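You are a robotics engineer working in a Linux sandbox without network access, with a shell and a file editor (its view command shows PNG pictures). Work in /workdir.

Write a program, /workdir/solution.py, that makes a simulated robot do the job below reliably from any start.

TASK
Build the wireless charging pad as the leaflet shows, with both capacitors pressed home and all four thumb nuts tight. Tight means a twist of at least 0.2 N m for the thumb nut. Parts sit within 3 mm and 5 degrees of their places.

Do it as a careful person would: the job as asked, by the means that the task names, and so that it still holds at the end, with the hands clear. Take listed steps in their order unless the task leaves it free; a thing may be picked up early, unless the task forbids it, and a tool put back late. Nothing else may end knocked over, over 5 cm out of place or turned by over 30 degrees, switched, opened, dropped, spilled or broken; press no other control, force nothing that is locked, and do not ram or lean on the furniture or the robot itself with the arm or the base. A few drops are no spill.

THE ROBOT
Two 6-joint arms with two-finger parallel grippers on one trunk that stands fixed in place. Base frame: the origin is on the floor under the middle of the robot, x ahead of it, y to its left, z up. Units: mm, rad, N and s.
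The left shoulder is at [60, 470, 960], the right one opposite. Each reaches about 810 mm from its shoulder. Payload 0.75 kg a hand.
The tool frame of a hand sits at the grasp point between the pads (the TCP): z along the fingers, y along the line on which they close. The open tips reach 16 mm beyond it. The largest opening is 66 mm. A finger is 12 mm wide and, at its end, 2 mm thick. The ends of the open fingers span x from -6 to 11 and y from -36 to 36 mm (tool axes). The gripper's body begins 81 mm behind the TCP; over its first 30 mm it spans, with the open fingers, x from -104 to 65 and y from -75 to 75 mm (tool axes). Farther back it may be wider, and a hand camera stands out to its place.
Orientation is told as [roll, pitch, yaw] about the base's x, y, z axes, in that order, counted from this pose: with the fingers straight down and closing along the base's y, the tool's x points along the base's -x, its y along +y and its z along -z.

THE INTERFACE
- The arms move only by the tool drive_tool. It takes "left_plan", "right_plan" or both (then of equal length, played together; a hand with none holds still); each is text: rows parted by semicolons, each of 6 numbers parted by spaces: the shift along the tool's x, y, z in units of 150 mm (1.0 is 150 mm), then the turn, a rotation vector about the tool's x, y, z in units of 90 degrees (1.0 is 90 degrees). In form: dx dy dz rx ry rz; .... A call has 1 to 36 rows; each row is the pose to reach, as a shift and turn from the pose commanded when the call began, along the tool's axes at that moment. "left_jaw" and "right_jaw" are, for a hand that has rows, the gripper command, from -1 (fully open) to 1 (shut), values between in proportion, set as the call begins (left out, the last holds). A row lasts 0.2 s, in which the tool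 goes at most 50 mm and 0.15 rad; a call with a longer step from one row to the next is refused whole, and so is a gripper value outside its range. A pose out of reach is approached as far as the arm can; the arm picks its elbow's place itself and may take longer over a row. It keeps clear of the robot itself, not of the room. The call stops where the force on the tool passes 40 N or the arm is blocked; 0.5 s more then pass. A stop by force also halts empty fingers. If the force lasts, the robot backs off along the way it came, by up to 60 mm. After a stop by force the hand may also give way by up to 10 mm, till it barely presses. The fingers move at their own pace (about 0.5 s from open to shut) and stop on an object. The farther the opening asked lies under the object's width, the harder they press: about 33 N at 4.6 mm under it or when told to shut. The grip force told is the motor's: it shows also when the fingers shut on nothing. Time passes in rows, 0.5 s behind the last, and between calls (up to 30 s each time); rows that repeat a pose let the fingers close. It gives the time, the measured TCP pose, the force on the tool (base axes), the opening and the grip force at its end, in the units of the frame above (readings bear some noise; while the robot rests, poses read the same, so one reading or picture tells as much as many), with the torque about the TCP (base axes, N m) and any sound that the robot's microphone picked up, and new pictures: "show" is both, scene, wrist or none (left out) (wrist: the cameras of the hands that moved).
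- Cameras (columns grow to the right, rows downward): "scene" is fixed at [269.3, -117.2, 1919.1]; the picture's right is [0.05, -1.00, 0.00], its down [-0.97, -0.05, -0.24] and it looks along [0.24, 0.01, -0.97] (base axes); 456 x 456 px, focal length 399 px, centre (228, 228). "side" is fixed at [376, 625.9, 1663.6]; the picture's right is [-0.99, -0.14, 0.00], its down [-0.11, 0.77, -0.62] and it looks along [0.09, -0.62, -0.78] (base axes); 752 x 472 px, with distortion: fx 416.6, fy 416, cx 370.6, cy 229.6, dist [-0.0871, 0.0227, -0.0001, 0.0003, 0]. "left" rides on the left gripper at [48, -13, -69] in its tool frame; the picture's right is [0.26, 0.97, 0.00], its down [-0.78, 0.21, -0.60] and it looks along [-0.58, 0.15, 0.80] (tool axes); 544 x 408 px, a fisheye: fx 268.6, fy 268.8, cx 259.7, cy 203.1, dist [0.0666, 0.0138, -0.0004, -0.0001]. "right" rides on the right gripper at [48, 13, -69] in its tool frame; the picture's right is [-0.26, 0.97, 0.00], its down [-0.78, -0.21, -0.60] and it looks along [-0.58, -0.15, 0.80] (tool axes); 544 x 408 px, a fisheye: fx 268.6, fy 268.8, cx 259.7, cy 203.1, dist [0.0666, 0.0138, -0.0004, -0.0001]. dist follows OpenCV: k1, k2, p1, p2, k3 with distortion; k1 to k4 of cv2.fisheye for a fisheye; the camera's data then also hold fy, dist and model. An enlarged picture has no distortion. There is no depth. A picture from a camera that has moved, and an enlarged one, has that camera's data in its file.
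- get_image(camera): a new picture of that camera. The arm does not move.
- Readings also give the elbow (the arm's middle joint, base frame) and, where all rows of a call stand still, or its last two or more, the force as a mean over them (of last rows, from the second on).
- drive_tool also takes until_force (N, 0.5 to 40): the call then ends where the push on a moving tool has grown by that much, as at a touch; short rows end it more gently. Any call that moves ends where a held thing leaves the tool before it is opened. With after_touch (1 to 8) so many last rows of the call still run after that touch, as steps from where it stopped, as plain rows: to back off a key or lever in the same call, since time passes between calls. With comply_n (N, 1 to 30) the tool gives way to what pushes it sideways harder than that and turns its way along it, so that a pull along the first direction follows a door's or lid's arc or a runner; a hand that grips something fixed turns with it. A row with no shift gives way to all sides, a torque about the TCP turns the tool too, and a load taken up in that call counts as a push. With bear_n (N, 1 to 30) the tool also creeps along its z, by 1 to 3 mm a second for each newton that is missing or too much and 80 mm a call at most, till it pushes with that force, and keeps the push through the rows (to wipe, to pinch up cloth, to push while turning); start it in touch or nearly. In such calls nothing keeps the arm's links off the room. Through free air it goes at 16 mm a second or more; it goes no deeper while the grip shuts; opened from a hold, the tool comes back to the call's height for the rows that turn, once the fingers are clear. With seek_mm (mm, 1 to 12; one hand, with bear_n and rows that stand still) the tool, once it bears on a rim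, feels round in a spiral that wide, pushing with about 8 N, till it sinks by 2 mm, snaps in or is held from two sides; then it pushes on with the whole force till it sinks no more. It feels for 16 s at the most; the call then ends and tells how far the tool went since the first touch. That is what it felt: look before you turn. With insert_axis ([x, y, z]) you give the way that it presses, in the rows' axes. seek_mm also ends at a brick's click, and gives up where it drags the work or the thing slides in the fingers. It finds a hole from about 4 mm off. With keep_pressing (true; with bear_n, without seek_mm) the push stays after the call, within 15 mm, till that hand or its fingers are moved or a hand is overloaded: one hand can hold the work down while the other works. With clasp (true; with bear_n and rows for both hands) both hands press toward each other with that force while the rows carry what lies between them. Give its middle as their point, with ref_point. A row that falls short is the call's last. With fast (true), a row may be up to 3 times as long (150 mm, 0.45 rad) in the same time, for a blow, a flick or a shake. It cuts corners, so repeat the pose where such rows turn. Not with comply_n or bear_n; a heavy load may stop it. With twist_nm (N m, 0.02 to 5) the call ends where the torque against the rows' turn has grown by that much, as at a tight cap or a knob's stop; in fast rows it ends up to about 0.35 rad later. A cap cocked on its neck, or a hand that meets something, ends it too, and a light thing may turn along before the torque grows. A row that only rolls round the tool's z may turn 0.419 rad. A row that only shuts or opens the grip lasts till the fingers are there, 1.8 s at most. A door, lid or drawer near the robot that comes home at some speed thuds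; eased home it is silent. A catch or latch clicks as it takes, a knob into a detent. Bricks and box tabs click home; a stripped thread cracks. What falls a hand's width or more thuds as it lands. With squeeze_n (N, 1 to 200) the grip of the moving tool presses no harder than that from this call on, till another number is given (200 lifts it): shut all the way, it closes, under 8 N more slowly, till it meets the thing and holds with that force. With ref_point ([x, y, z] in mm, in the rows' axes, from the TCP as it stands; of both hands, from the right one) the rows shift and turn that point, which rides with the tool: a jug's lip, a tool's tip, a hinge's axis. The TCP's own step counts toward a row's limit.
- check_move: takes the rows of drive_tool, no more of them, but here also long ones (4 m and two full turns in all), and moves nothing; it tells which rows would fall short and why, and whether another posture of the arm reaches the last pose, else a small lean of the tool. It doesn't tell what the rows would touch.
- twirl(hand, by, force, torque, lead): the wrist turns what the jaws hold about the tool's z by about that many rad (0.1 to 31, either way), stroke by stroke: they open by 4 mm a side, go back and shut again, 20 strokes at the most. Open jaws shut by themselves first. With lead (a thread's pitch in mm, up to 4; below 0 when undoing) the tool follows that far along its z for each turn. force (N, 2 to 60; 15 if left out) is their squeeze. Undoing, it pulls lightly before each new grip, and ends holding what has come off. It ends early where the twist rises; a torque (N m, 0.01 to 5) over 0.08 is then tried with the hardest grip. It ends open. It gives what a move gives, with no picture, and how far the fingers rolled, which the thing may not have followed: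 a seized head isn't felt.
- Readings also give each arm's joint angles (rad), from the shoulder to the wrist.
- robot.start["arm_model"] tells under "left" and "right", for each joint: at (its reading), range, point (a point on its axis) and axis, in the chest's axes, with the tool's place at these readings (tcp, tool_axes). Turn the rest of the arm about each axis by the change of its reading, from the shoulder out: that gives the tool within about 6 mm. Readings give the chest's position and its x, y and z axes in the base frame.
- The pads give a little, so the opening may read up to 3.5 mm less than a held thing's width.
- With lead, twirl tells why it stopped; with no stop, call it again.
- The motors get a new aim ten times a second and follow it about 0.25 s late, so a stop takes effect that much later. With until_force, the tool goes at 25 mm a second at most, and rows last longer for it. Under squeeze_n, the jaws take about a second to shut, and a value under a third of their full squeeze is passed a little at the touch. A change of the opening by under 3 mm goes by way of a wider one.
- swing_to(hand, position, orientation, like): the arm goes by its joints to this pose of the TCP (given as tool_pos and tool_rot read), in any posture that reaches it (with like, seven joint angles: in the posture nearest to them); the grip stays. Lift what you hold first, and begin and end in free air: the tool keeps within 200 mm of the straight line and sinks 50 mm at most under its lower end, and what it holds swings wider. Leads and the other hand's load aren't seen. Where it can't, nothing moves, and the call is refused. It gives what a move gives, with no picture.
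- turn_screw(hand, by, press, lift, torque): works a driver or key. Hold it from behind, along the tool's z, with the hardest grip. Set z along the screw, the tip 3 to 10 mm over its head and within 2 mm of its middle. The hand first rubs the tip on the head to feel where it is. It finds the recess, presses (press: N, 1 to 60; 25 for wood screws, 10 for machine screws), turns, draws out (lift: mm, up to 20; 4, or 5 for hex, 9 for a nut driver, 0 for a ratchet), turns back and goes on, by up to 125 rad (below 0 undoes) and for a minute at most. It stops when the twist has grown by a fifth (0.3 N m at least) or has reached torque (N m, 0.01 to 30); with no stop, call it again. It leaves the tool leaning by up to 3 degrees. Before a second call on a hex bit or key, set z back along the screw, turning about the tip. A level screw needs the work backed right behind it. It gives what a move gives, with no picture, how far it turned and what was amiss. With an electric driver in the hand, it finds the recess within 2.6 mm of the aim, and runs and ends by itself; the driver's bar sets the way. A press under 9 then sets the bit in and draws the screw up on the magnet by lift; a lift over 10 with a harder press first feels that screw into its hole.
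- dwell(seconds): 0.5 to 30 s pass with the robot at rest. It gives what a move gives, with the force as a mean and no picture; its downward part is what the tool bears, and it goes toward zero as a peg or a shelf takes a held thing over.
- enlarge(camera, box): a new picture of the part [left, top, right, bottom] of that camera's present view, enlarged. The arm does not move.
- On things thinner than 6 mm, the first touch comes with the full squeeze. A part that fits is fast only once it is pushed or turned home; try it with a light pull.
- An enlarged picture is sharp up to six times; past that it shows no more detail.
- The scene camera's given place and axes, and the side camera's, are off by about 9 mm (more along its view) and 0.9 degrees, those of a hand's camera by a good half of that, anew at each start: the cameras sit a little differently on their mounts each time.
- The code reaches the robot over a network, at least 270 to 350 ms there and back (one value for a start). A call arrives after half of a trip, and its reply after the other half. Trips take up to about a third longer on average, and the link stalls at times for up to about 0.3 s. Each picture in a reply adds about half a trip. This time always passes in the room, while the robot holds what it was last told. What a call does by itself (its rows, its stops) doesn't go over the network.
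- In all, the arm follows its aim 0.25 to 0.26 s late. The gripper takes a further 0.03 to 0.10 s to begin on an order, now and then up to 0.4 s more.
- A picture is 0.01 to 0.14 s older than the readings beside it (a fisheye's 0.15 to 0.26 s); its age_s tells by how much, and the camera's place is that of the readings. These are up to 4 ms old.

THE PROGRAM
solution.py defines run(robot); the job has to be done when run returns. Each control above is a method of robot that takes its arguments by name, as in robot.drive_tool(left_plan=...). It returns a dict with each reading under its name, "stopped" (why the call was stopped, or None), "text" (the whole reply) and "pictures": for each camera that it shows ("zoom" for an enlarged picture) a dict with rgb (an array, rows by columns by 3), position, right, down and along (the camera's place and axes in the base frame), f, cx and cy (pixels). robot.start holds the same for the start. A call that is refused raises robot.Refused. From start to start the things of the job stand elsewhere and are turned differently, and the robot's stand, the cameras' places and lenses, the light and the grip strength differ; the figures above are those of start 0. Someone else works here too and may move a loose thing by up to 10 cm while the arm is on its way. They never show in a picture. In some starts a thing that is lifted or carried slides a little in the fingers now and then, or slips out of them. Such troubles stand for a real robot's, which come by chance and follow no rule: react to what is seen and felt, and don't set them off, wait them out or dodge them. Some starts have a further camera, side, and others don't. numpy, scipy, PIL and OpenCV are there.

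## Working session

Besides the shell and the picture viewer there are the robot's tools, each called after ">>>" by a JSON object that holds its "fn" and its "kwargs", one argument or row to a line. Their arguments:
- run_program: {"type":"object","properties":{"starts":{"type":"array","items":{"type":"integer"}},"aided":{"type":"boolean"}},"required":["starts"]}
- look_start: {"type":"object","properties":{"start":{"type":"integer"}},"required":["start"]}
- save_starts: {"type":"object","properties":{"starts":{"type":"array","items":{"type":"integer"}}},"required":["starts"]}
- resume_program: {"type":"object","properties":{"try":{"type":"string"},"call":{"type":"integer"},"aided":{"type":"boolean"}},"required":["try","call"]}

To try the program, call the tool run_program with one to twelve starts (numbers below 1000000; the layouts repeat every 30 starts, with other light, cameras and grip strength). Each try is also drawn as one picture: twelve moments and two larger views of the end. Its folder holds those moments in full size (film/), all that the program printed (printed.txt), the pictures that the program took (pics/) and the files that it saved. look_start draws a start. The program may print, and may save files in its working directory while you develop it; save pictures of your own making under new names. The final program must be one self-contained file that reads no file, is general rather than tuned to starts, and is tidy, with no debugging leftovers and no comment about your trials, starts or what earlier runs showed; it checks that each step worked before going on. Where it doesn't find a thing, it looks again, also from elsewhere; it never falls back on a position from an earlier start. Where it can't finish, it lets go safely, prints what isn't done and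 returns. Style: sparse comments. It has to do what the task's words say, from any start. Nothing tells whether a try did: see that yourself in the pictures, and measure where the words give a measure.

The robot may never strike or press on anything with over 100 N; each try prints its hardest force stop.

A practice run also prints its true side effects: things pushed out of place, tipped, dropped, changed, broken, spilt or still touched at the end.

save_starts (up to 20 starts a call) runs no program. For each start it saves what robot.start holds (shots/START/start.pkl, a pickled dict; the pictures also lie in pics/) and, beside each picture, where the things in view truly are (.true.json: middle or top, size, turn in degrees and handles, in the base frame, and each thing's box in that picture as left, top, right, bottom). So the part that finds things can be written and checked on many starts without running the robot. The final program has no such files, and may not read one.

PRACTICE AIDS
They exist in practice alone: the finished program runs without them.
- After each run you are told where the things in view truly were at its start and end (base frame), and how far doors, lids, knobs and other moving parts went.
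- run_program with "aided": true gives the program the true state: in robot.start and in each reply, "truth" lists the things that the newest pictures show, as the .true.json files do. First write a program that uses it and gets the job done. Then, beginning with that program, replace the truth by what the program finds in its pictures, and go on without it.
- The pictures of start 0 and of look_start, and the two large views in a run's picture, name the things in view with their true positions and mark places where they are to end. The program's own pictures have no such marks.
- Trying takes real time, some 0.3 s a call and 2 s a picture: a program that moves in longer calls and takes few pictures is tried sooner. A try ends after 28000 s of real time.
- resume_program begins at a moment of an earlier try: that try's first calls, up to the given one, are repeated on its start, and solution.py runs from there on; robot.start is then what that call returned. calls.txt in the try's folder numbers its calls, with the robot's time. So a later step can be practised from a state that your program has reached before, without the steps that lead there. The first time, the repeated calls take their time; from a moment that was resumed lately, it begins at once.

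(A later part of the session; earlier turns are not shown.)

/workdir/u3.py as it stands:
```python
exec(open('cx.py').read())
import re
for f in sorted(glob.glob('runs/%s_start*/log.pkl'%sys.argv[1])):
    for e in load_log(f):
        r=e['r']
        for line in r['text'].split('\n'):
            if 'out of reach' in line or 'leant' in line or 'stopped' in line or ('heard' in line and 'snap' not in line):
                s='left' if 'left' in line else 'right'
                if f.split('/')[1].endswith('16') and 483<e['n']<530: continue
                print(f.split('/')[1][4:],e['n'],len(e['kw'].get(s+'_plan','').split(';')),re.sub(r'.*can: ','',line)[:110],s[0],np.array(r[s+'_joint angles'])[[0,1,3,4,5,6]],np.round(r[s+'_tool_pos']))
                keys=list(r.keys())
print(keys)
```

>>> {"fn": "run_program", "kwargs": {
  "starts": [0,2,7,16,5,6,9,13,15,19,22,26],
  "aided": true
}}

```text
start 0: the program ran to its end; ended at 1848 s after 620 calls; force stops 0; side effects: none; picture: runs/023_start0/film.png
truly, at the start (base frame, mm): pad base middle [600.0, -60.0, 774.0], turned -90.0 degrees; ferrite bar middle [557.0, 282.0, 751.0], turned 179.0 degrees; ferrite bar middle [474.0, 133.0, 751.0], turned 28.0 degrees; ferrite bar middle [730.0, 383.0, 746.0], turned -82.0 degrees; ferrite bar middle [401.0, 302.0, 746.0], turned -122.0 degrees; ferrite bar middle [573.0, 381.0, 746.0], turned 62.0 degrees; ferrite bar middle [411.0, -14.0, 746.0], turned 66.0 degrees; copper coil middle [637.0, 164.0, 757.0], turned -4.0 degrees; clear cover middle [641.0, -325.0, 770.0], turned -90.0 degrees; spacer middle [433.0, -94.0, 760.0], turned 159.0 degrees; spacer middle [501.0, -393.0, 765.0], turned -157.0 degrees; spacer middle [548.0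, -177.0, 760.0], turned 69.0 degrees; spacer middle [533.0, -525.0, 760.0], turned -164.0 degrees; film capacitor middle [493.0, 328.0, 764.0], turned -77.0 degrees; film capacitor middle [648.0, 379.0, 758.0], turned -49.0 degrees; thumb nut middle [527.0, -272.0, 752.0], turned 39.0 degrees
truly, at the end (base frame, mm): pad base middle [473.0, -30.0, 774.0], turned -89.0 degrees; ferrite bar middle [557.0, 282.0, 751.0], turned 179.0 degrees; ferrite bar middle [474.0, 133.0, 751.0], turned 28.0 degrees; ferrite bar middle [730.0, 383.0, 746.0], turned -82.0 degrees; ferrite bar middle [401.0, 302.0, 746.0], turned -122.0 degrees; ferrite bar middle [573.0, 381.0, 746.0], turned 62.0 degrees; ferrite bar middle [476.0, 190.0, 751.0], turned 60.0 degrees; copper coil middle [637.0, 164.0, 757.0], turned -4.0 degrees; clear cover middle [450.0, -30.0, 802.0], turned -89.0 degrees; spacer middle [521.0, -103.0, 771.0], turned 157.0 degrees; spacer middle [378.0, 43.0, 771.0], turned 98.0 degrees; spacer middle [518.0, 45.0, 771.0], turned 116.0 degrees; spacer middle [381.0, -105.0, 771.0], turned -105.0 degrees; film capacitor middle [493.0, 328.0, 764.0], turned -77.0 degrees; film capacitor middle [648.0, 379.0, 758.0], turned -49.0 degrees; thumb nut middle [378.0, 42.0, 802.0], turned 25.0 degrees

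start 2: the program ran to its end; ended at 1524 s after 499 calls; force stops 0; side effects: none; picture: runs/023_start2/film.png
truly, at the start (base frame, mm): pad base middle [500.0, 40.0, 774.0], turned -90.0 degrees; ferrite bar middle [586.0, 156.0, 746.0], turned -173.0 degrees; ferrite bar middle [611.0, 467.0, 746.0], turned -129.0 degrees; ferrite bar middle [352.0, 491.0, 746.0], turned 31.0 degrees; ferrite bar middle [448.0, 374.0, 751.0], turned -50.0 degrees; ferrite bar middle [699.0, 371.0, 746.0], turned 100.0 degrees; ferrite bar middle [307.0, 428.0, 746.0], turned 115.0 degrees; copper coil middle [531.0, 260.0, 757.0], turned -90.0 degrees; clear cover middle [541.0, -225.0, 770.0], turned -90.0 degrees; spacer middle [571.0, -403.0, 760.0], turned 76.0 degrees; spacer middle [601.0, -107.0, 765.0], turned 134.0 degrees; spacer middle [355.0, 102.0, 760.0], turned 174.0 degrees; spacer middle [494.0, -368.0, 760.0], turned -3.0 degrees; film capacitor middle [360.0, 354.0, 763.0], turned -44.0 degrees; film capacitor middle [525.0, 514.0, 758.0], turned -32.0 degrees; thumb nut middle [320.0, -15.0, 747.0], turned -109.0 degrees
truly, at the end (base frame, mm): pad base middle [402.0, 12.0, 774.0], turned -93.0 degrees; ferrite bar middle [586.0, 156.0, 746.0], turned -173.0 degrees; ferrite bar middle [611.0, 467.0, 746.0], turned -129.0 degrees; ferrite bar middle [352.0, 491.0, 746.0], turned 31.0 degrees; ferrite bar middle [448.0, 374.0, 751.0], turned -50.0 degrees; ferrite bar middle [699.0, 371.0, 746.0], turned 100.0 degrees; ferrite bar middle [307.0, 428.0, 746.0], turned 115.0 degrees; copper coil middle [531.0, 260.0, 757.0], turned -90.0 degrees; clear cover middle [378.0, 13.0, 802.0], turned -93.0 degrees; spacer middle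 [444.0, -64.0, 771.0], turned 104.0 degrees; spacer middle [312.0, 91.0, 771.0], turned 177.0 degrees; spacer middle [452.0, 84.0, 771.0], turned -173.0 degrees; spacer middle [304.0, -57.0, 771.0], turned 42.0 degrees; film capacitor middle [360.0, 354.0, 763.0], turned -44.0 degrees; film capacitor middle [525.0, 514.0, 758.0], turned -32.0 degrees; thumb nut middle [444.0, -64.0, 802.0], turned -151.0 degrees

start 7: the program ran to its end; ended at 1411 s after 466 calls; force stops 0; side effects: none; picture: runs/023_start7/film.png
truly, at the start (base frame, mm): pad base middle [477.0, -6.0, 774.0], turned -89.0 degrees; ferrite bar middle [304.0, 290.0, 746.0], turned 92.0 degrees; ferrite bar middle [392.0, 461.0, 746.0], turned 126.0 degrees; ferrite bar middle [401.0, 251.0, 751.0], turned 147.0 degrees; ferrite bar middle [584.0, 429.0, 746.0], turned 18.0 degrees; ferrite bar middle [399.0, 337.0, 751.0], turned 176.0 degrees; ferrite bar middle [391.0, 191.0, 751.0], turned 140.0 degrees; copper coil middle [531.0, 210.0, 757.0], turned -90.0 degrees; clear cover middle [541.0, -275.0, 770.0], turned -90.0 degrees; spacer middle [540.0, -473.0, 760.0], turned -139.0 degrees; spacer middle [450.0, -128.0, 760.0], turned 120.0 degrees; spacer middle [317.0, -391.0, 760.0], turned 117.0 degrees; spacer middle [297.0, -318.0, 760.0], turned -165.0 degrees; film capacitor middle [671.0, 290.0, 758.0], turned 109.0 degrees; film capacitor middle [496.0, 368.0, 764.0], turned -17.0 degrees; thumb nut middle [303.0, -219.0, 747.0], turned -121.0 degrees
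truly, at the end (base frame, mm): pad base middle [408.0, 10.0, 774.0], turned -87.0 degrees; ferrite bar middle [304.0, 290.0, 746.0], turned 92.0 degrees; ferrite bar middle [392.0, 461.0, 746.0], turned 126.0 degrees; ferrite bar middle [401.0, 251.0, 751.0], turned 147.0 degrees; ferrite bar middle [584.0, 429.0, 746.0], turned 18.0 degrees; ferrite bar middle [399.0, 337.0, 751.0], turned 176.0 degrees; ferrite bar middle [391.0, 191.0, 751.0], turned 140.0 degrees; copper coil middle [531.0, 210.0, 757.0], turned -90.0 degrees; clear cover middle [384.0, 8.0, 802.0], turned -87.0 degrees; spacer middle [457.0, -62.0, 771.0], turned -91.0 degrees; spacer middle [310.0, 79.0, 771.0], turned 136.0 degrees; spacer middle [450.0, 86.0, 771.0], turned 29.0 degrees; spacer middle [318.0, -69.0, 771.0], turned -134.0 degrees; film capacitor middle [671.0, 290.0, 758.0], turned 109.0 degrees; film capacitor middle [496.0, 368.0, 764.0], turned -17.0 degrees; thumb nut middle [450.0, 86.0, 802.0], turned 95.0 degrees

start 16: the program ran to its end; ended at 1681 s after 584 calls; force stops 0; side effects: none; picture: runs/023_start16/film.png
truly, at the start (base frame, mm): pad base middle [500.0, 90.0, 774.0], turned -90.0 degrees; ferrite bar middle [644.0, 529.0, 746.0], turned 73.0 degrees; ferrite bar middle [689.0, 443.0, 746.0], turned -78.0 degrees; ferrite bar middle [485.0, 452.0, 751.0], turned 78.0 degrees; ferrite bar middle [362.0, 257.0, 751.0], turned -169.0 degrees; ferrite bar middle [474.0, 588.0, 746.0], turned -14.0 degrees; ferrite bar middle [390.0, 421.0, 751.0], turned -87.0 degrees; copper coil middle [531.0, 310.0, 757.0], turned -90.0 degrees; clear cover middle [541.0, -175.0, 770.0], turned -90.0 degrees; spacer middle [326.0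, 132.0, 760.0], turned -158.0 degrees; spacer middle [349.0, 85.0, 760.0], turned -98.0 degrees; spacer middle [346.0, -344.0, 748.0], turned 179.0 degrees; spacer middle [320.0, -102.0, 760.0], turned -14.0 degrees; film capacitor middle [570.0, 478.0, 765.0], turned 114.0 degrees; film capacitor middle [339.0, 412.0, 764.0], turned -5.0 degrees; thumb nut middle [403.0, -385.0, 747.0], turned 126.0 degrees
truly, at the end (base frame, mm): pad base middle [410.0, 62.0, 774.0], turned -88.0 degrees; ferrite bar middle [644.0, 529.0, 746.0], turned 73.0 degrees; ferrite bar middle [689.0, 443.0, 746.0], turned -78.0 degrees; ferrite bar middle [485.0, 452.0, 751.0], turned 78.0 degrees; ferrite bar middle [362.0, 257.0, 751.0], turned -169.0 degrees; ferrite bar middle [474.0, 588.0, 746.0], turned -14.0 degrees; ferrite bar middle [390.0, 421.0, 751.0], turned -87.0 degrees; copper coil middle [531.0, 310.0, 757.0], turned -90.0 degrees; clear cover middle [386.0, 62.0, 802.0], turned -88.0 degrees; spacer middle [453.0, 138.0, 771.0], turned -147.0 degrees; spacer middle [314.0, 132.0, 771.0], turned -97.0 degrees; spacer middle [459.0, -10.0, 771.0], turned 32.0 degrees; spacer middle [319.0, -15.0, 771.0], turned -14.0 degrees; film capacitor middle [570.0, 478.0, 765.0], turned 114.0 degrees; film capacitor middle [339.0, 412.0, 764.0], turned -5.0 degrees; thumb nut middle [313.0, 133.0, 802.0], turned 22.0 degrees

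start 5: the program ran to its end; ended at 1122 s after 311 calls; force stops 0; side effects: none; picture: runs/023_start5/film.png
truly, at the start (base frame, mm): pad base middle [542.0, -2.0, 774.0], turned -86.0 degrees; ferrite bar middle [517.0, 336.0, 751.0], turned -52.0 degrees; ferrite bar middle [415.0, 283.0, 751.0], turned -167.0 degrees; ferrite bar middle [607.0, 425.0, 746.0], turned 10.0 degrees; ferrite bar middle [395.0, 429.0, 746.0], turned 146.0 degrees; ferrite bar middle [379.0, 32.0, 746.0], turned -53.0 degrees; ferrite bar middle [354.0, 210.0, 746.0], turned 43.0 degrees; copper coil middle [581.0, 210.0, 757.0], turned -90.0 degrees; clear cover middle [591.0, -275.0, 770.0], turned -90.0 degrees; spacer middle [382.0, -106.0, 760.0], turned -156.0 degrees; spacer middle [465.0, -128.0, 760.0], turned 33.0 degrees; spacer middle [435.0, -505.0, 760.0], turned -129.0 degrees; spacer middle [570.0, -154.0, 765.0], turned 129.0 degrees; film capacitor middle [447.0, 425.0, 750.0], turned -156.0 degrees; film capacitor middle [369.0, 139.0, 762.0], turned 150.0 degrees; thumb nut middle [447.0, -311.0, 752.0], turned 116.0 degrees
truly, at the end (base frame, mm): pad base middle [429.0, 8.0, 774.0], turned -86.0 degrees; ferrite bar middle [517.0, 336.0, 751.0], turned -52.0 degrees; ferrite bar middle [415.0, 283.0, 751.0], turned -167.0 degrees; ferrite bar middle [607.0, 425.0, 746.0], turned 10.0 degrees; ferrite bar middle [395.0, 429.0, 746.0], turned 146.0 degrees; ferrite bar middle [429.0, 164.0, 751.0], turned -45.0 degrees; ferrite bar middle [354.0, 210.0, 746.0], turned 43.0 degrees; copper coil middle [581.0, 210.0, 757.0], turned -90.0 degrees; clear cover middle [591.0, -275.0, 770.0], turned -90.0 degrees; spacer middle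 [359.0, -132.0, 760.0], turned -156.0 degrees; spacer middle [465.0, -128.0, 760.0], turned 33.0 degrees; spacer middle [435.0, -505.0, 760.0], turned -129.0 degrees; spacer middle [570.0, -154.0, 765.0], turned 129.0 degrees; film capacitor middle [522.0, 74.0, 771.0], turned 94.0 degrees; film capacitor middle [530.0, -46.0, 770.0], turned 94.0 degrees; thumb nut middle [447.0, -311.0, 752.0], turned 116.0 degrees
Not done: not every capacitor is fitted.

start 6: the program ran to its end; ended at 509 s after 161 calls; force stops 0; side effects: none; picture: runs/023_start6/film.png
truly, at the start (base frame, mm): pad base middle [600.0, 40.0, 774.0], turned -90.0 degrees; ferrite bar middle [753.0, 482.0, 746.0], turned 117.0 degrees; ferrite bar middle [764.0, 341.0, 746.0], turned -76.0 degrees; ferrite bar middle [402.0, 300.0, 746.0], turned -53.0 degrees; ferrite bar middle [468.0, 210.0, 751.0], turned -90.0 degrees; ferrite bar middle [448.0, 498.0, 746.0], turned -11.0 degrees; ferrite bar middle [447.0, 93.0, 746.0], turned -124.0 degrees; copper coil middle [631.0, 260.0, 757.0], turned -90.0 degrees; clear cover middle [648.0, -235.0, 770.0], turned -88.0 degrees; spacer middle [403.0, -333.0, 760.0], turned -108.0 degrees; spacer middle [446.0, -63.0, 760.0], turned 36.0 degrees; spacer middle [426.0, 33.0, 760.0], turned -165.0 degrees; spacer middle [462.0, -144.0, 765.0], turned 74.0 degrees; film capacitor middle [390.0, 452.0, 750.0], turned 74.0 degrees; film capacitor middle [500.0, 413.0, 763.0], turned -18.0 degrees; thumb nut middle [404.0, -37.0, 747.0], turned 93.0 degrees
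truly, at the end (base frame, mm): pad base middle [480.0, 2.0, 774.0], turned -94.0 degrees; ferrite bar middle [753.0, 482.0, 746.0], turned 117.0 degrees; ferrite bar middle [764.0, 341.0, 746.0], turned -76.0 degrees; ferrite bar middle [402.0, 300.0, 746.0], turned -53.0 degrees; ferrite bar middle [468.0, 210.0, 751.0], turned -90.0 degrees; ferrite bar middle [448.0, 498.0, 746.0], turned -11.0 degrees; ferrite bar middle [499.0, 268.0, 751.0], turned -104.0 degrees; copper coil middle [631.0, 260.0, 757.0], turned -90.0 degrees; clear cover middle [648.0, -235.0, 770.0], turned -88.0 degrees; spacer middle [403.0, -333.0, 760.0], turned -108.0 degrees; spacer middle [499.0, -133.0, 765.0], turned 35.0 degrees; spacer middle [515.0, 208.0, 765.0], turned -152.0 degrees; spacer middle [462.0, -144.0, 765.0], turned 74.0 degrees; film capacitor middle [581.0, 55.0, 771.0], turned -94.0 degrees; film capacitor middle [571.0, -65.0, 770.0], turned 86.0 degrees; thumb nut middle [410.0, -140.0, 747.0], turned 108.0 degrees

start 9: the program ran to its end; ended at 440 s after 134 calls; force stops 0; side effects: none; picture: runs/023_start9/film.png
truly, at the start (base frame, mm): pad base middle [492.0, -50.0, 774.0], turned -94.0 degrees; ferrite bar middle [473.0, 387.0, 746.0], turned 178.0 degrees; ferrite bar middle [668.0, 305.0, 746.0], turned 24.0 degrees; ferrite bar middle [383.0, 146.0, 751.0], turned -178.0 degrees; ferrite bar middle [302.0, 268.0, 746.0], turned 51.0 degrees; ferrite bar middle [333.0, -117.0, 746.0], turned 76.0 degrees; ferrite bar middle [402.0, 233.0, 751.0], turned 88.0 degrees; copper coil middle [531.0, 160.0, 757.0], turned -90.0 degrees; clear cover middle [541.0, -325.0, 770.0], turned -90.0 degrees; spacer middle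 [299.0, 1.0, 760.0], turned 31.0 degrees; spacer middle [354.0, -424.0, 765.0], turned -161.0 degrees; spacer middle [472.0, -488.0, 760.0], turned 39.0 degrees; spacer middle [395.0, -571.0, 760.0], turned 32.0 degrees; film capacitor middle [672.0, 194.0, 750.0], turned 38.0 degrees; film capacitor middle [444.0, 425.0, 758.0], turned -179.0 degrees; thumb nut middle [413.0, -213.0, 752.0], turned -127.0 degrees
truly, at the end (base frame, mm): pad base middle [415.0, -37.0, 774.0], turned -92.0 degrees; ferrite bar middle [473.0, 387.0, 746.0], turned 178.0 degrees; ferrite bar middle [668.0, 305.0, 746.0], turned 24.0 degrees; ferrite bar middle [383.0, 146.0, 751.0], turned -178.0 degrees; ferrite bar middle [302.0, 268.0, 746.0], turned 51.0 degrees; ferrite bar middle [307.0, -168.0, 746.0], turned 45.0 degrees; ferrite bar middle [402.0, 233.0, 751.0], turned 88.0 degrees; copper coil middle [531.0, 160.0, 757.0], turned -90.0 degrees; clear cover middle [541.0, -325.0, 770.0], turned -90.0 degrees; spacer middle [420.0, 108.0, 765.0], turned 45.0 degrees; spacer middle [354.0, -424.0, 765.0], turned -161.0 degrees; spacer middle [472.0, -488.0, 760.0], turned 39.0 degrees; spacer middle [395.0, -571.0, 760.0], turned 32.0 degrees; film capacitor middle [513.0, 20.0, 770.0], turned 88.0 degrees; film capacitor middle [509.0, -101.0, 770.0], turned 88.0 degrees; thumb nut middle [413.0, -213.0, 752.0], turned -127.0 degrees

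start 13: the program ran to its end; ended at 466 s after 143 calls; force stops 0; side effects: none; picture: runs/023_start13/film.png
truly, at the start (base frame, mm): pad base middle [587.0, 30.0, 774.0], turned -88.0 degrees; ferrite bar middle [474.0, 485.0, 746.0], turned -59.0 degrees; ferrite bar middle [638.0, 511.0, 746.0], turned 74.0 degrees; ferrite bar middle [500.0, 229.0, 751.0], turned -167.0 degrees; ferrite bar middle [417.0, 94.0, 746.0], turned -20.0 degrees; ferrite bar middle [413.0, 37.0, 746.0], turned 41.0 degrees; ferrite bar middle [417.0, 376.0, 746.0], turned -86.0 degrees; copper coil middle [631.0, 260.0, 757.0], turned -90.0 degrees; clear cover middle [641.0, -225.0, 770.0], turned -90.0 degrees; spacer middle [400.0, -148.0, 760.0], turned 157.0 degrees; spacer middle [660.0, -431.0, 760.0], turned -6.0 degrees; spacer middle [444.0, -43.0, 760.0], turned -51.0 degrees; spacer middle [572.0, -103.0, 765.0], turned 26.0 degrees; film capacitor middle [569.0, 431.0, 764.0], turned 115.0 degrees; film capacitor middle [723.0, 384.0, 758.0], turned -95.0 degrees; thumb nut middle [458.0, -215.0, 752.0], turned 128.0 degrees
truly, at the end (base frame, mm): pad base middle [481.0, 17.0, 774.0], turned -85.0 degrees; ferrite bar middle [474.0, 485.0, 746.0], turned -59.0 degrees; ferrite bar middle [638.0, 511.0, 746.0], turned 74.0 degrees; ferrite bar middle [500.0, 229.0, 751.0], turned -167.0 degrees; ferrite bar middle [413.0, 140.0, 746.0], turned -45.0 degrees; ferrite bar middle [477.0, 274.0, 751.0], turned 61.0 degrees; ferrite bar middle [417.0, 376.0, 746.0], turned -86.0 degrees; copper coil middle [631.0, 260.0, 757.0], turned -90.0 degrees; clear cover middle [641.0, -225.0, 770.0], turned -90.0 degrees; spacer middle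 [400.0, -148.0, 760.0], turned 157.0 degrees; spacer middle [660.0, -431.0, 760.0], turned -6.0 degrees; spacer middle [482.0, -117.0, 765.0], turned -65.0 degrees; spacer middle [572.0, -103.0, 765.0], turned 26.0 degrees; film capacitor middle [571.0, 86.0, 770.0], turned 96.0 degrees; film capacitor middle [583.0, -34.0, 770.0], turned -84.0 degrees; thumb nut middle [458.0, -215.0, 752.0], turned 128.0 degrees

start 15: the program ran to its end; ended at 373 s after 116 calls; force stops 0; side effects: none; picture: runs/023_start15/film.png
truly, at the start (base frame, mm): pad base middle [519.0, 84.0, 774.0], turned 78.0 degrees; ferrite bar middle [727.0, 470.0, 746.0], turned -81.0 degrees; ferrite bar middle [452.0, 429.0, 751.0], turned -133.0 degrees; ferrite bar middle [349.0, 596.0, 746.0], turned 141.0 degrees; ferrite bar middle [300.0, 320.0, 746.0], turned 86.0 degrees; ferrite bar middle [364.0, 410.0, 751.0], turned 106.0 degrees; ferrite bar middle [324.0, 165.0, 746.0], turned 131.0 degrees; copper coil middle [531.0, 310.0, 757.0], turned -90.0 degrees; clear cover middle [541.0, -175.0, 770.0], turned -90.0 degrees; spacer middle [310.0, -136.0, 760.0], turned -172.0 degrees; spacer middle [532.0, -293.0, 765.0], turned -90.0 degrees; spacer middle [309.0, -74.0, 760.0], turned -61.0 degrees; spacer middle [422.0, -217.0, 765.0], turned -134.0 degrees; film capacitor middle [429.0, 535.0, 758.0], turned -68.0 degrees; film capacitor middle [614.0, 516.0, 750.0], turned -23.0 degrees; thumb nut middle [343.0, 14.0, 747.0], turned -64.0 degrees
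truly, at the end (base frame, mm): pad base middle [378.0, 81.0, 774.0], turned 81.0 degrees; ferrite bar middle [727.0, 470.0, 746.0], turned -81.0 degrees; ferrite bar middle [452.0, 429.0, 751.0], turned -133.0 degrees; ferrite bar middle [349.0, 596.0, 746.0], turned 141.0 degrees; ferrite bar middle [300.0, 320.0, 746.0], turned 86.0 degrees; ferrite bar middle [364.0, 410.0, 751.0], turned 106.0 degrees; ferrite bar middle [374.0, 318.0, 751.0], turned 150.0 degrees; copper coil middle [531.0, 310.0, 757.0], turned -90.0 degrees; clear cover middle [541.0, -175.0, 770.0], turned -90.0 degrees; spacer middle [310.0, -136.0, 760.0], turned -172.0 degrees; spacer middle [532.0, -293.0, 765.0], turned -90.0 degrees; spacer middle [309.0, -74.0, 760.0], turned -61.0 degrees; spacer middle [422.0, -217.0, 765.0], turned -134.0 degrees; film capacitor middle [274.0, 37.0, 770.0], turned -99.0 degrees; film capacitor middle [292.0, 155.0, 770.0], turned 81.0 degrees; thumb nut middle [374.0, 263.0, 752.0], turned -35.0 degrees

start 19: the program ran to its end; ended at 983 s after 291 calls; force stops 0; side effects: none; picture: runs/023_start19/film.png
truly, at the start (base frame, mm): pad base middle [502.0, 55.0, 774.0], turned -90.0 degrees; ferrite bar middle [304.0, 318.0, 746.0], turned 111.0 degrees; ferrite bar middle [325.0, 102.0, 746.0], turned 60.0 degrees; ferrite bar middle [445.0, 377.0, 751.0], turned 82.0 degrees; ferrite bar middle [453.0, 495.0, 746.0], turned 71.0 degrees; ferrite bar middle [301.0, -21.0, 746.0], turned -86.0 degrees; ferrite bar middle [374.0, 386.0, 751.0], turned -101.0 degrees; copper coil middle [531.0, 260.0, 757.0], turned -90.0 degrees; clear cover middle [541.0, -225.0, 770.0], turned -90.0 degrees; spacer middle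 [383.0, -80.0, 760.0], turned 74.0 degrees; spacer middle [295.0, -275.0, 760.0], turned -175.0 degrees; spacer middle [358.0, -221.0, 765.0], turned 156.0 degrees; spacer middle [340.0, -15.0, 760.0], turned -51.0 degrees; film capacitor middle [367.0, 468.0, 750.0], turned 179.0 degrees; film capacitor middle [537.0, 438.0, 764.0], turned 157.0 degrees; thumb nut middle [337.0, 38.0, 747.0], turned 132.0 degrees
truly, at the end (base frame, mm): pad base middle [414.0, 10.0, 774.0], turned -88.0 degrees; ferrite bar middle [304.0, 318.0, 746.0], turned 111.0 degrees; ferrite bar middle [401.0, 286.0, 751.0], turned 60.0 degrees; ferrite bar middle [445.0, 377.0, 751.0], turned 82.0 degrees; ferrite bar middle [453.0, 495.0, 746.0], turned 71.0 degrees; ferrite bar middle [392.0, -124.0, 751.0], turned -180.0 degrees; ferrite bar middle [374.0, 386.0, 751.0], turned -101.0 degrees; copper coil middle [531.0, 260.0, 757.0], turned -90.0 degrees; clear cover middle [541.0, -225.0, 770.0], turned -90.0 degrees; spacer middle [429.0, -171.0, 765.0], turned 76.0 degrees; spacer middle [295.0, -275.0, 760.0], turned -175.0 degrees; spacer middle [358.0, -221.0, 765.0], turned 156.0 degrees; spacer middle [307.0, -100.0, 760.0], turned -50.0 degrees; film capacitor middle [509.0, -47.0, 776.0], turned 93.0 degrees; film capacitor middle [507.0, 74.0, 770.0], turned 92.0 degrees; thumb nut middle [376.0, 214.0, 752.0], turned 146.0 degrees
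Not done: not every capacitor is fitted.

start 22: the program ran to its end; ended at 413 s after 124 calls; force stops 0; side effects: none; picture: runs/023_start22/film.png
truly, at the start (base frame, mm): pad base middle [551.0, 24.0, 774.0], turned -89.0 degrees; ferrite bar middle [582.0, 363.0, 751.0], turned 175.0 degrees; ferrite bar middle [422.0, 298.0, 751.0], turned 172.0 degrees; ferrite bar middle [495.0, 495.0, 746.0], turned -111.0 degrees; ferrite bar middle [370.0, -32.0, 746.0], turned -116.0 degrees; ferrite bar middle [361.0, 207.0, 746.0], turned 116.0 degrees; ferrite bar middle [419.0, 482.0, 746.0], turned 159.0 degrees; copper coil middle [581.0, 260.0, 757.0], turned -90.0 degrees; clear cover middle [591.0, -225.0, 770.0], turned -90.0 degrees; spacer middle [342.0, -129.0, 760.0], turned -110.0 degrees; spacer middle [346.0, -279.0, 760.0], turned -51.0 degrees; spacer middle [574.0, -421.0, 760.0], turned -144.0 degrees; spacer middle [359.0, -243.0, 760.0], turned -103.0 degrees; film capacitor middle [483.0, 408.0, 755.0], turned -68.0 degrees; film capacitor middle [724.0, 380.0, 750.0], turned 59.0 degrees; thumb nut middle [453.0, -160.0, 752.0], turned 97.0 degrees
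truly, at the end (base frame, mm): pad base middle [431.0, 10.0, 774.0], turned -90.0 degrees; ferrite bar middle [582.0, 363.0, 751.0], turned 175.0 degrees; ferrite bar middle [422.0, 298.0, 751.0], turned 172.0 degrees; ferrite bar middle [495.0, 495.0, 746.0], turned -111.0 degrees; ferrite bar middle [439.0, -223.0, 751.0], turned -151.0 degrees; ferrite bar middle [361.0, 207.0, 746.0], turned 116.0 degrees; ferrite bar middle [419.0, 482.0, 746.0], turned 159.0 degrees; copper coil middle [581.0, 260.0, 757.0], turned -90.0 degrees; clear cover middle [591.0, -225.0, 770.0], turned -90.0 degrees; spacer middle [342.0, -129.0, 760.0], turned -110.0 degrees; spacer middle [346.0, -279.0, 760.0], turned -51.0 degrees; spacer middle [574.0, -421.0, 760.0], turned -144.0 degrees; spacer middle [359.0, -243.0, 760.0], turned -103.0 degrees; film capacitor middle [527.0, -49.0, 771.0], turned -90.0 degrees; film capacitor middle [527.0, 71.0, 771.0], turned 90.0 degrees; thumb nut middle [453.0, -160.0, 752.0], turned 97.0 degrees

start 26: the program ran to its end; ended at 853 s after 227 calls; force stops 0; side effects: none; picture: runs/023_start26/film.png
truly, at the start (base frame, mm): pad base middle [599.0, 79.0, 774.0], turned -86.0 degrees; ferrite bar middle [462.0, 419.0, 751.0], turned -169.0 degrees; ferrite bar middle [764.0, 531.0, 746.0], turned 70.0 degrees; ferrite bar middle [526.0, 599.0, 746.0], turned -20.0 degrees; ferrite bar middle [545.0, 425.0, 751.0], turned 162.0 degrees; ferrite bar middle [597.0, 555.0, 746.0], turned -154.0 degrees; ferrite bar middle [497.0, 310.0, 751.0], turned -157.0 degrees; copper coil middle [631.0, 310.0, 757.0], turned -90.0 degrees; clear cover middle [641.0, -175.0, 770.0], turned -90.0 degrees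; spacer middle [570.0, -350.0, 760.0], turned -78.0 degrees; spacer middle [458.0, -187.0, 765.0], turned -49.0 degrees; spacer middle [530.0, -102.0, 765.0], turned -123.0 degrees; spacer middle [455.0, -297.0, 765.0], turned 138.0 degrees; film capacitor middle [687.0, 532.0, 758.0], turned -137.0 degrees; film capacitor middle [660.0, 442.0, 759.0], turned 55.0 degrees; thumb nut middle [415.0, 98.0, 747.0], turned 167.0 degrees
truly, at the end (base frame, mm): pad base middle [482.0, 67.0, 774.0], turned -88.0 degrees; ferrite bar middle [462.0, 419.0, 751.0], turned -169.0 degrees; ferrite bar middle [764.0, 531.0, 746.0], turned 70.0 degrees; ferrite bar middle [526.0, 599.0, 746.0], turned -20.0 degrees; ferrite bar middle [545.0, 425.0, 751.0], turned 162.0 degrees; ferrite bar middle [597.0, 555.0, 746.0], turned -154.0 degrees; ferrite bar middle [497.0, 310.0, 751.0], turned -157.0 degrees; copper coil middle [631.0, 310.0, 757.0], turned -90.0 degrees; clear cover middle [641.0, -175.0, 770.0], turned -90.0 degrees; spacer middle [570.0, -350.0, 760.0], turned -78.0 degrees; spacer middle [458.0, -187.0, 765.0], turned -49.0 degrees; spacer middle [530.0, -102.0, 765.0], turned -123.0 degrees; spacer middle [455.0, -297.0, 765.0], turned 138.0 degrees; film capacitor middle [575.0, 131.0, 770.0], turned 92.0 degrees; film capacitor middle [660.0, 442.0, 759.0], turned 55.0 degrees; thumb nut middle [413.0, 194.0, 747.0], turned -179.0 degrees
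Not done: not every capacitor is fitted.
```

```bash
cd /workdir; python3 u3.py 023 | cut -c1-170 | head -40; for s in 0 2 7 16; do echo == $s; grep -E "tighten|clinch|PROBE|TWIRL|TROUBLE|HEARD" runs/023_start$s/out.txt | sed 's/the commanded pose is now the measured one//; s/stopped in row//' | cut -c1-210; done
```

```text
start0 287 9 stopped in row 3 (right hand): the torque grew by the amount asked; the commanded pose is now the measured one r [ 0.88  0.63  1.48 -0.04  0.99 -2.51] [380. 
start0 295 9 stopped in row 3 (right hand): the torque grew by the amount asked; the commanded pose is now the measured one r [ 0.88  0.63  1.47 -0.04  0.99 -2.44] [378. 
start0 303 9 stopped in row 3 (right hand): the torque grew by the amount asked; the commanded pose is now the measured one r [ 0.88  0.63  1.47 -0.04  0.99 -2.42] [379. 
start0 386 9 stopped in row 3 (right hand): the torque grew by the amount asked; the commanded pose is now the measured one r [ 0.69  0.98  0.79 -0.04  1.31 -2.63] [ 519.
start0 395 9 stopped in row 3 (right hand): the torque grew by the amount asked; the commanded pose is now the measured one r [ 0.69  0.99  0.78 -0.04  1.32 -2.59] [ 519.
start0 403 9 stopped in row 3 (right hand): the torque grew by the amount asked; the commanded pose is now the measured one r [ 0.69  0.98  0.8  -0.04  1.31 -2.56] [ 517.
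start0 481 9 stopped in row 3 (left hand): the torque grew by the amount asked; the commanded pose is now the measured one l [0.9  0.78 1.19 0.07 1.15 2.57] [381.  44. 81
start0 490 9 stopped in row 3 (left hand): the torque grew by the amount asked; the commanded pose is now the measured one l [0.9  0.78 1.19 0.06 1.15 2.55] [381.  45. 81
start0 600 9 stopped in row 2 (left hand): the torque grew by the amount asked; the commanded pose is now the measured one l [ 0.87  0.94  0.96 -0.45  0.99  1.26] [514.  
start0 608 9 stopped in row 2 (left hand): the torque grew by the amount asked; the commanded pose is now the measured one l [ 0.87  0.92  1.   -0.46  0.96  1.26] [512.  
start16 229 1 stopped in row 20 (right hand): the held thing left the tool; the commanded pose is now the measured one l [ 0.12 -0.39  2.16 -0.08  1.38  0.14] [ 295.  458
start16 254 9 stopped in row 3 (right hand): the torque grew by the amount asked; the commanded pose is now the measured one r [ 1.09  0.76  1.24 -0.08  1.11 -2.29] [314.
start16 262 9 stopped in row 3 (right hand): the torque grew by the amount asked; the commanded pose is now the measured one r [ 1.09  0.76  1.25 -0.07  1.11 -2.3 ] [313.
start16 270 9 stopped in row 9 (right hand): the torque grew by the amount asked; the commanded pose is now the measured one r [ 1.1   0.77  1.24 -0.08  1.12 -1.7 ] [312.
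start16 378 9 stopped in row 3 (right hand): the torque grew by the amount asked; the commanded pose is now the measured one r [ 0.76  0.94  0.95  0.34  1.04 -1.19] [459.
start16 386 9 stopped in row 3 (right hand): the torque grew by the amount asked; the commanded pose is now the measured one r [ 0.77  0.93  0.97  0.33  1.02 -1.16] [458.
start16 394 9 stopped in row 7 (right hand): the torque grew by the amount asked; the commanded pose is now the measured one r [ 0.83  0.8   1.22  0.13  0.71 -0.45] [455.
start16 473 9 stopped in row 3 (left hand): the torque grew by the amount asked; the commanded pose is now the measured one l [ 0.94  0.47  1.77 -0.09  0.92  2.53] [319. 
start16 481 9 stopped in row 6 (left hand): the torque grew by the amount asked; the commanded pose is now the measured one l [ 0.94  0.48  1.76 -0.08  0.93  2.04] [320. 
start16 561 9 stopped in row 2 (left hand): the torque grew by the amount asked; the commanded pose is now the measured one l [ 0.72  0.73  1.29 -0.08  1.13  2.58] [454. 
start16 571 9 stopped in row 3 (left hand): the torque grew by the amount asked; the commanded pose is now the measured one l [ 0.72  0.73  1.29 -0.08  1.13  2.56] [454. 
start2 247 9 stopped in row 3 (right hand): the torque grew by the amount asked; the commanded pose is now the measured one r [ 1.03  0.65  1.46 -0.05  1.1  -2.37] [314. 
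start2 255 9 stopped in row 4 (right hand): the torque grew by the amount asked; the commanded pose is now the measured one r [ 1.03  0.64  1.46 -0.05  1.1  -2.35] [313. 
start2 336 9 stopped in row 3 (right hand): the torque grew by the amount asked; the commanded pose is now the measured one r [ 0.81  0.92  0.93 -0.05  1.35 -2.46] [446. 
start2 417 9 stopped in row 3 (left hand): the torque grew by the amount asked; the commanded pose is now the measured one l [ 1.02  0.54  1.64 -0.06  0.9   2.48] [312.  
start2 425 9 stopped in row 3 (left hand): the torque grew by the amount asked; the commanded pose is now the measured one l [ 1.01  0.54  1.64 -0.06  0.9   2.48] [312.  
start7 225 9 stopped in row 3 (right hand): the torque grew by the amount asked; the commanded pose is now the measured one r [ 1.02  0.59  1.55 -0.04  0.97 -2.5 ] [312. 
start7 302 9 stopped in row 2 (right hand): the torque grew by the amount asked; the commanded pose is now the measured one r [ 0.82  0.91  0.94 -0.04  1.26 -2.59] [452. 
start7 385 9 stopped in row 5 (left hand): the torque grew by the amount asked; the commanded pose is now the measured one l [0.95 0.58 1.57 0.06 1.03 2.2 ] [316.  91. 81
['stopped', 'text', 'time', 'left_tool_pos', 'left_tool_rot', 'left_wrist_force', 'left_moment', 'left_gripper_width', 'left_grip_force', 'left_joint angles', 'left_elbow
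== 0
247 t728 tighten right 41 lean 0
277 t835 clinch 18 10 8 10 8 14 32 43 38 36 15 28 42 tight g 33 [-1.4 1.1 -0.1 -0.0 -0.1 0.8]
287 t861 PROBE 0.20 turned 9  3 (right hand): the torque grew by the amount asked;  [10.0 -7.0 -26.0]
295 t878 PROBE 0.26 turned 12  3 (right hand): the torque grew by the amount asked;  [6.0 -3.0 -20.0]
303 t896 PROBE 0.32 turned 14  3 (right hand): the torque grew by the amount asked;  [8.0 -5.0 -20.0]
312 t919 PROBE 0.40 no stop [5.0 -5.0 17.0]
320 t944 TWIRL 0.22 None ['fingers rolled: 0.995', 'strokes: 1']
343 t1009 tighten right 41 lean 0
377 t1121 clinch 25 14 5 9 7 4 9 6 12 19 24 36 35 31 19 25 40 tight g 33 [0.5 0.1 -0.1 -0.1 -0.2 0.7]
386 t1147 PROBE 0.20 turned 4  3 (right hand): the torque grew by the amount asked;  [0.0 8.0 -31.0]
395 t1168 PROBE 0.26 turned 6  3 (right hand): the torque grew by the amount asked;  [-6.0 2.0 -19.0]
403 t1185 PROBE 0.32 turned 8  3 (right hand): the torque grew by the amount asked;  [3.0 11.0 -19.0]
411 t1206 PROBE 0.40 no stop [5.0 -3.0 11.0]
419 t1239 TWIRL 0.30 None ['fingers rolled: 0.995', 'strokes: 2']
444 t1308 tighten left 41 lean 0
473 t1423 clinch 9 20 40 43 39 15 27 10 15 tight g 33 [4.0 2.8 -0.6 0.1 -0.2 0.8]
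481 t1443 PROBE 0.20 turned 3  3 (left hand): the torque grew by the amount asked;  [5.0 0.0 -15.0]
490 t1464 PROBE 0.26 turned 4  3 (left hand): the torque grew by the amount asked;  [-5.0 -9.0 -21.0]
498 t1482 PROBE 0.32 no stop [-20.0 -8.0 30.0]
517 t1542 tighten left 14 lean 30
571 t1744 clinch 13 6 2 0 -1 2 -6 4  g 33 [-0.3 0.0 1.1 -0.2 -0.1 0.1]
581 t1761 clinch 13 -1 0 -11 -2 34 35 38 30  g 33 [-0.3 -0.3 1.6 -0.4 0.4 0.4]
591 t1777 clinch 10 16 33 24 16 17 37 21 17 tight g 33 [-0.3 -0.0 -0.1 -0.4 -0.0 0.2]
600 t1800 PROBE 0.20 turned 1  2 (left hand): the torque grew by the amount asked;  [-9.0 4.0 -18.0]
608 t1817 PROBE 0.26 turned 2  2 (left hand): the torque grew by the amount asked;  [-7.0 7.0 -16.0]
616 t1836 PROBE 0.32 no stop [-5.0 -15.0 39.0]
== 2
204 t596 tighten right 41 lean 0
239 t708 clinch 26 6 2 6 7 8 6 8 8 17 19 26 35 34 21 8 30 35 tight g 26 [0.1 -0.2 0.2 -0.1 -0.1 0.7]
247 t732 PROBE 0.20 turned 17  3 (right hand): the torque grew by the amount asked;  [-2.0 3.0 -23.0]
255 t750 PROBE 0.26 turned 19  4 (right hand): the torque grew by the amount asked;  [1.0 6.0 -23.0]
263 t770 PROBE 0.32 no stop [18.0 -4.0 20.0]
271 t832 TWIRL 0.22 None ['fingers rolled: 0.995', 'strokes: 2']
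294 t893 tighten right 41 lean 0
328 t1004 clinch 23 8 7 12 10 6 8 17 13 21 32 41 28 22 10 32 32 tight g 24 [0.5 -0.5 0.5 -0.0 -0.2 0.6]
336 t1027 PROBE 0.20 turned 16  3 (right hand): the torque grew by the amount asked;  [0.0 -2.0 -17.0]
344 t1047 PROBE 0.26 no stop [13.0 -12.0 11.0]
352 t1071 TWIRL 0.30 None ['fingers rolled: 0.995', 'strokes: 1']
375 t1134 tighten left 41 lean 0
409 t1251 clinch 22 11 10 10 5 11 18 15 15 31 27 23 20 23 30 25 tight g 25 [0.3 -0.2 -0.2 0.1 -0.2 0.2]
417 t1272 PROBE 0.20 turned 4  3 (left hand): the torque grew by the amount asked;  [11.0 6.0 -17.0]
425 t1290 PROBE 0.26 turned 4  3 (left hand): the torque grew by the amount asked;  [11.0 4.0 -16.0]
433 t1308 PROBE 0.32 no stop [18.0 3.0 19.0]
454 t1375 tighten left 41 lean 0
487 t1489 clinch 22 5 4 6 6 4 7 12 28 18 16 23 39 26 17 tight g 25 [0.1 0.7 0.2 0.1 -0.0 0.1]
495 t1513 PROBE 0.20 no stop [17.0 12.0 37.0]
== 7
187 t535 tighten right 41 lean 0
216 t650 clinch 8 24 27 34 32 27 20 28 tight g 25 [-0.2 0.5 0.3 -0.1 -0.2 0.6]
225 t672 PROBE 0.20 turned 4  3 (right hand): the torque grew by the amount asked;  [9.0 -7.0 -12.0]
234 t694 PROBE 0.26 no stop [-14.0 2.0 30.0]
243 t746 TWIRL 0.22 None ['fingers rolled: 0.995', 'strokes: 2']
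260 t790 tighten right 41 lean 0
294 t901 clinch 26 7 9 11 15 9 8 6 8 9 36 40 32 23 16 31 30 tight g 25 [-0.4 -0.5 -0.2 -0.2 -0.2 0.6]
302 t923 PROBE 0.20 turned 3  2 (right hand): the torque grew by the amount asked;  [7.0 0.0 -14.0]
310 t942 PROBE 0.26 no stop [-8.0 7.0 26.0]
318 t966 TWIRL 0.30 None ['fingers rolled: 0.995', 'strokes: 1']
346 t1036 tighten left 41 lean 0
376 t1146 clinch 16 7 3 11 14 32 38 33 24 10 34 39 tight g 25 [1.1 0.1 1.9 -0.2 -0.2 0.6]
385 t1170 PROBE 0.20 turned 22  5 (left hand): the torque grew by the amount asked;  [-2.0 -4.0 -28.0]
393 t1190 PROBE 0.26 no stop [-10.0 8.0 30.0]
414 t1252 tighten left 41 lean 0
452 t1370 clinch 30 11 5 9 16 8 13 11 12 15 10 19 17 38 28 20 17 33 33 21 tight g 25 [0.6 0.8 0.5 -0.0 0.1 0.5]
462 t1400 PROBE 0.20 no stop [-16.0 0.0 31.0]
== 16
211 t604 tighten right 41 lean 0
229 t696 TROUBLE  20 (right hand): the held thing left the tool; 
232 t701 tighten right 41 lean 0
246 t733 clinch 8 43 36 27 21 34 38 33 tight g 34 [1.0 -1.0 -0.3 -0.3 -0.3 0.7]
254 t752 PROBE 0.20 turned 17  3 (right hand): the torque grew by the amount asked;  [-4.0 -4.0 -21.0]
262 t770 PROBE 0.26 turned 17  3 (right hand): the torque grew by the amount asked;  [-11.0 -1.0 -21.0]
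270 t788 PROBE 0.32 turned 51  9 (right hand): the torque grew by the amount asked;  [12.0 -2.0 -16.0]
278 t809 PROBE 0.40 no stop [-5.0 8.0 28.0]
286 t835 TWIRL 0.22 None ['fingers rolled: 0.995', 'strokes: 1']
303 t880 tighten right 16 lean 24
349 t1050 clinch 15 -7 8 -3 0 0 0 7 2  g 33 [-0.0 0.3 0.7 0.0 -0.0 0.2]
359 t1067 clinch 15 0 -6 1 -9 -1 -3 8 1  g 33 [-0.1 -0.1 0.3 -0.0 0.1 0.2]
370 t1084 clinch 14 -2 10 10 28 44 33 14 15 29 tight g 33 [2.3 -0.1 0.9 -0.1 -0.5 0.6]
378 t1105 PROBE 0.20 turned 4  3 (right hand): the torque grew by the amount asked;  [-7.0 -15.0 -35.0]
386 t1121 PROBE 0.26 turned 6  3 (right hand): the torque grew by the amount asked;  [0.0 -9.0 -26.0]
394 t1139 PROBE 0.32 turned 46  7 (right hand): the torque grew by the amount asked;  [8.0 -10.0 -9.0]
402 t1159 PROBE 0.40 no stop [-9.0 9.0 16.0]
424 t1221 tighten left 41 lean 0
464 t1340 clinch 35 12 4 14 7 10 10 10 10 7 13 11 10 15 19 24 36 40 43 35 31 20 tight g 33 [0.1 -0.1 -0.5 -0.1 -0.2 0.7]
473 t1365 PROBE 0.20 turned 2  3 (left hand): the torque grew by the amount asked;  [-4.0 4.0 -18.0]
481 t1383 PROBE 0.26 turned 30  6 (left hand): the torque grew by the amount asked;  [-9.0 -4.0 -11.0]
489 t1404 PROBE 0.32 no stop [16.0 11.0 46.0]
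497 t1428 TWIRL 0.30 None ['fingers rolled: 0.995', 'strokes: 1']
519 t1488 tighten left 41 lean 0
553 t1603 clinch 24 9 9 6 10 7 13 3 8 27 35 46 41 29 14 40 tight g 33 [0.1 -0.4 -0.1 -0.0 0.1 0.8]
561 t1625 PROBE 0.20 turned 2  2 (left hand): the torque grew by the amount asked;  [9.0 14.0 -17.0]
571 t1648 PROBE 0.26 turned 3  3 (left hand): the torque grew by the amount asked;  [-9.0 3.0 -18.0]
580 t1670 PROBE 0.32 no stop [2.0 -2.0 33.0]
```

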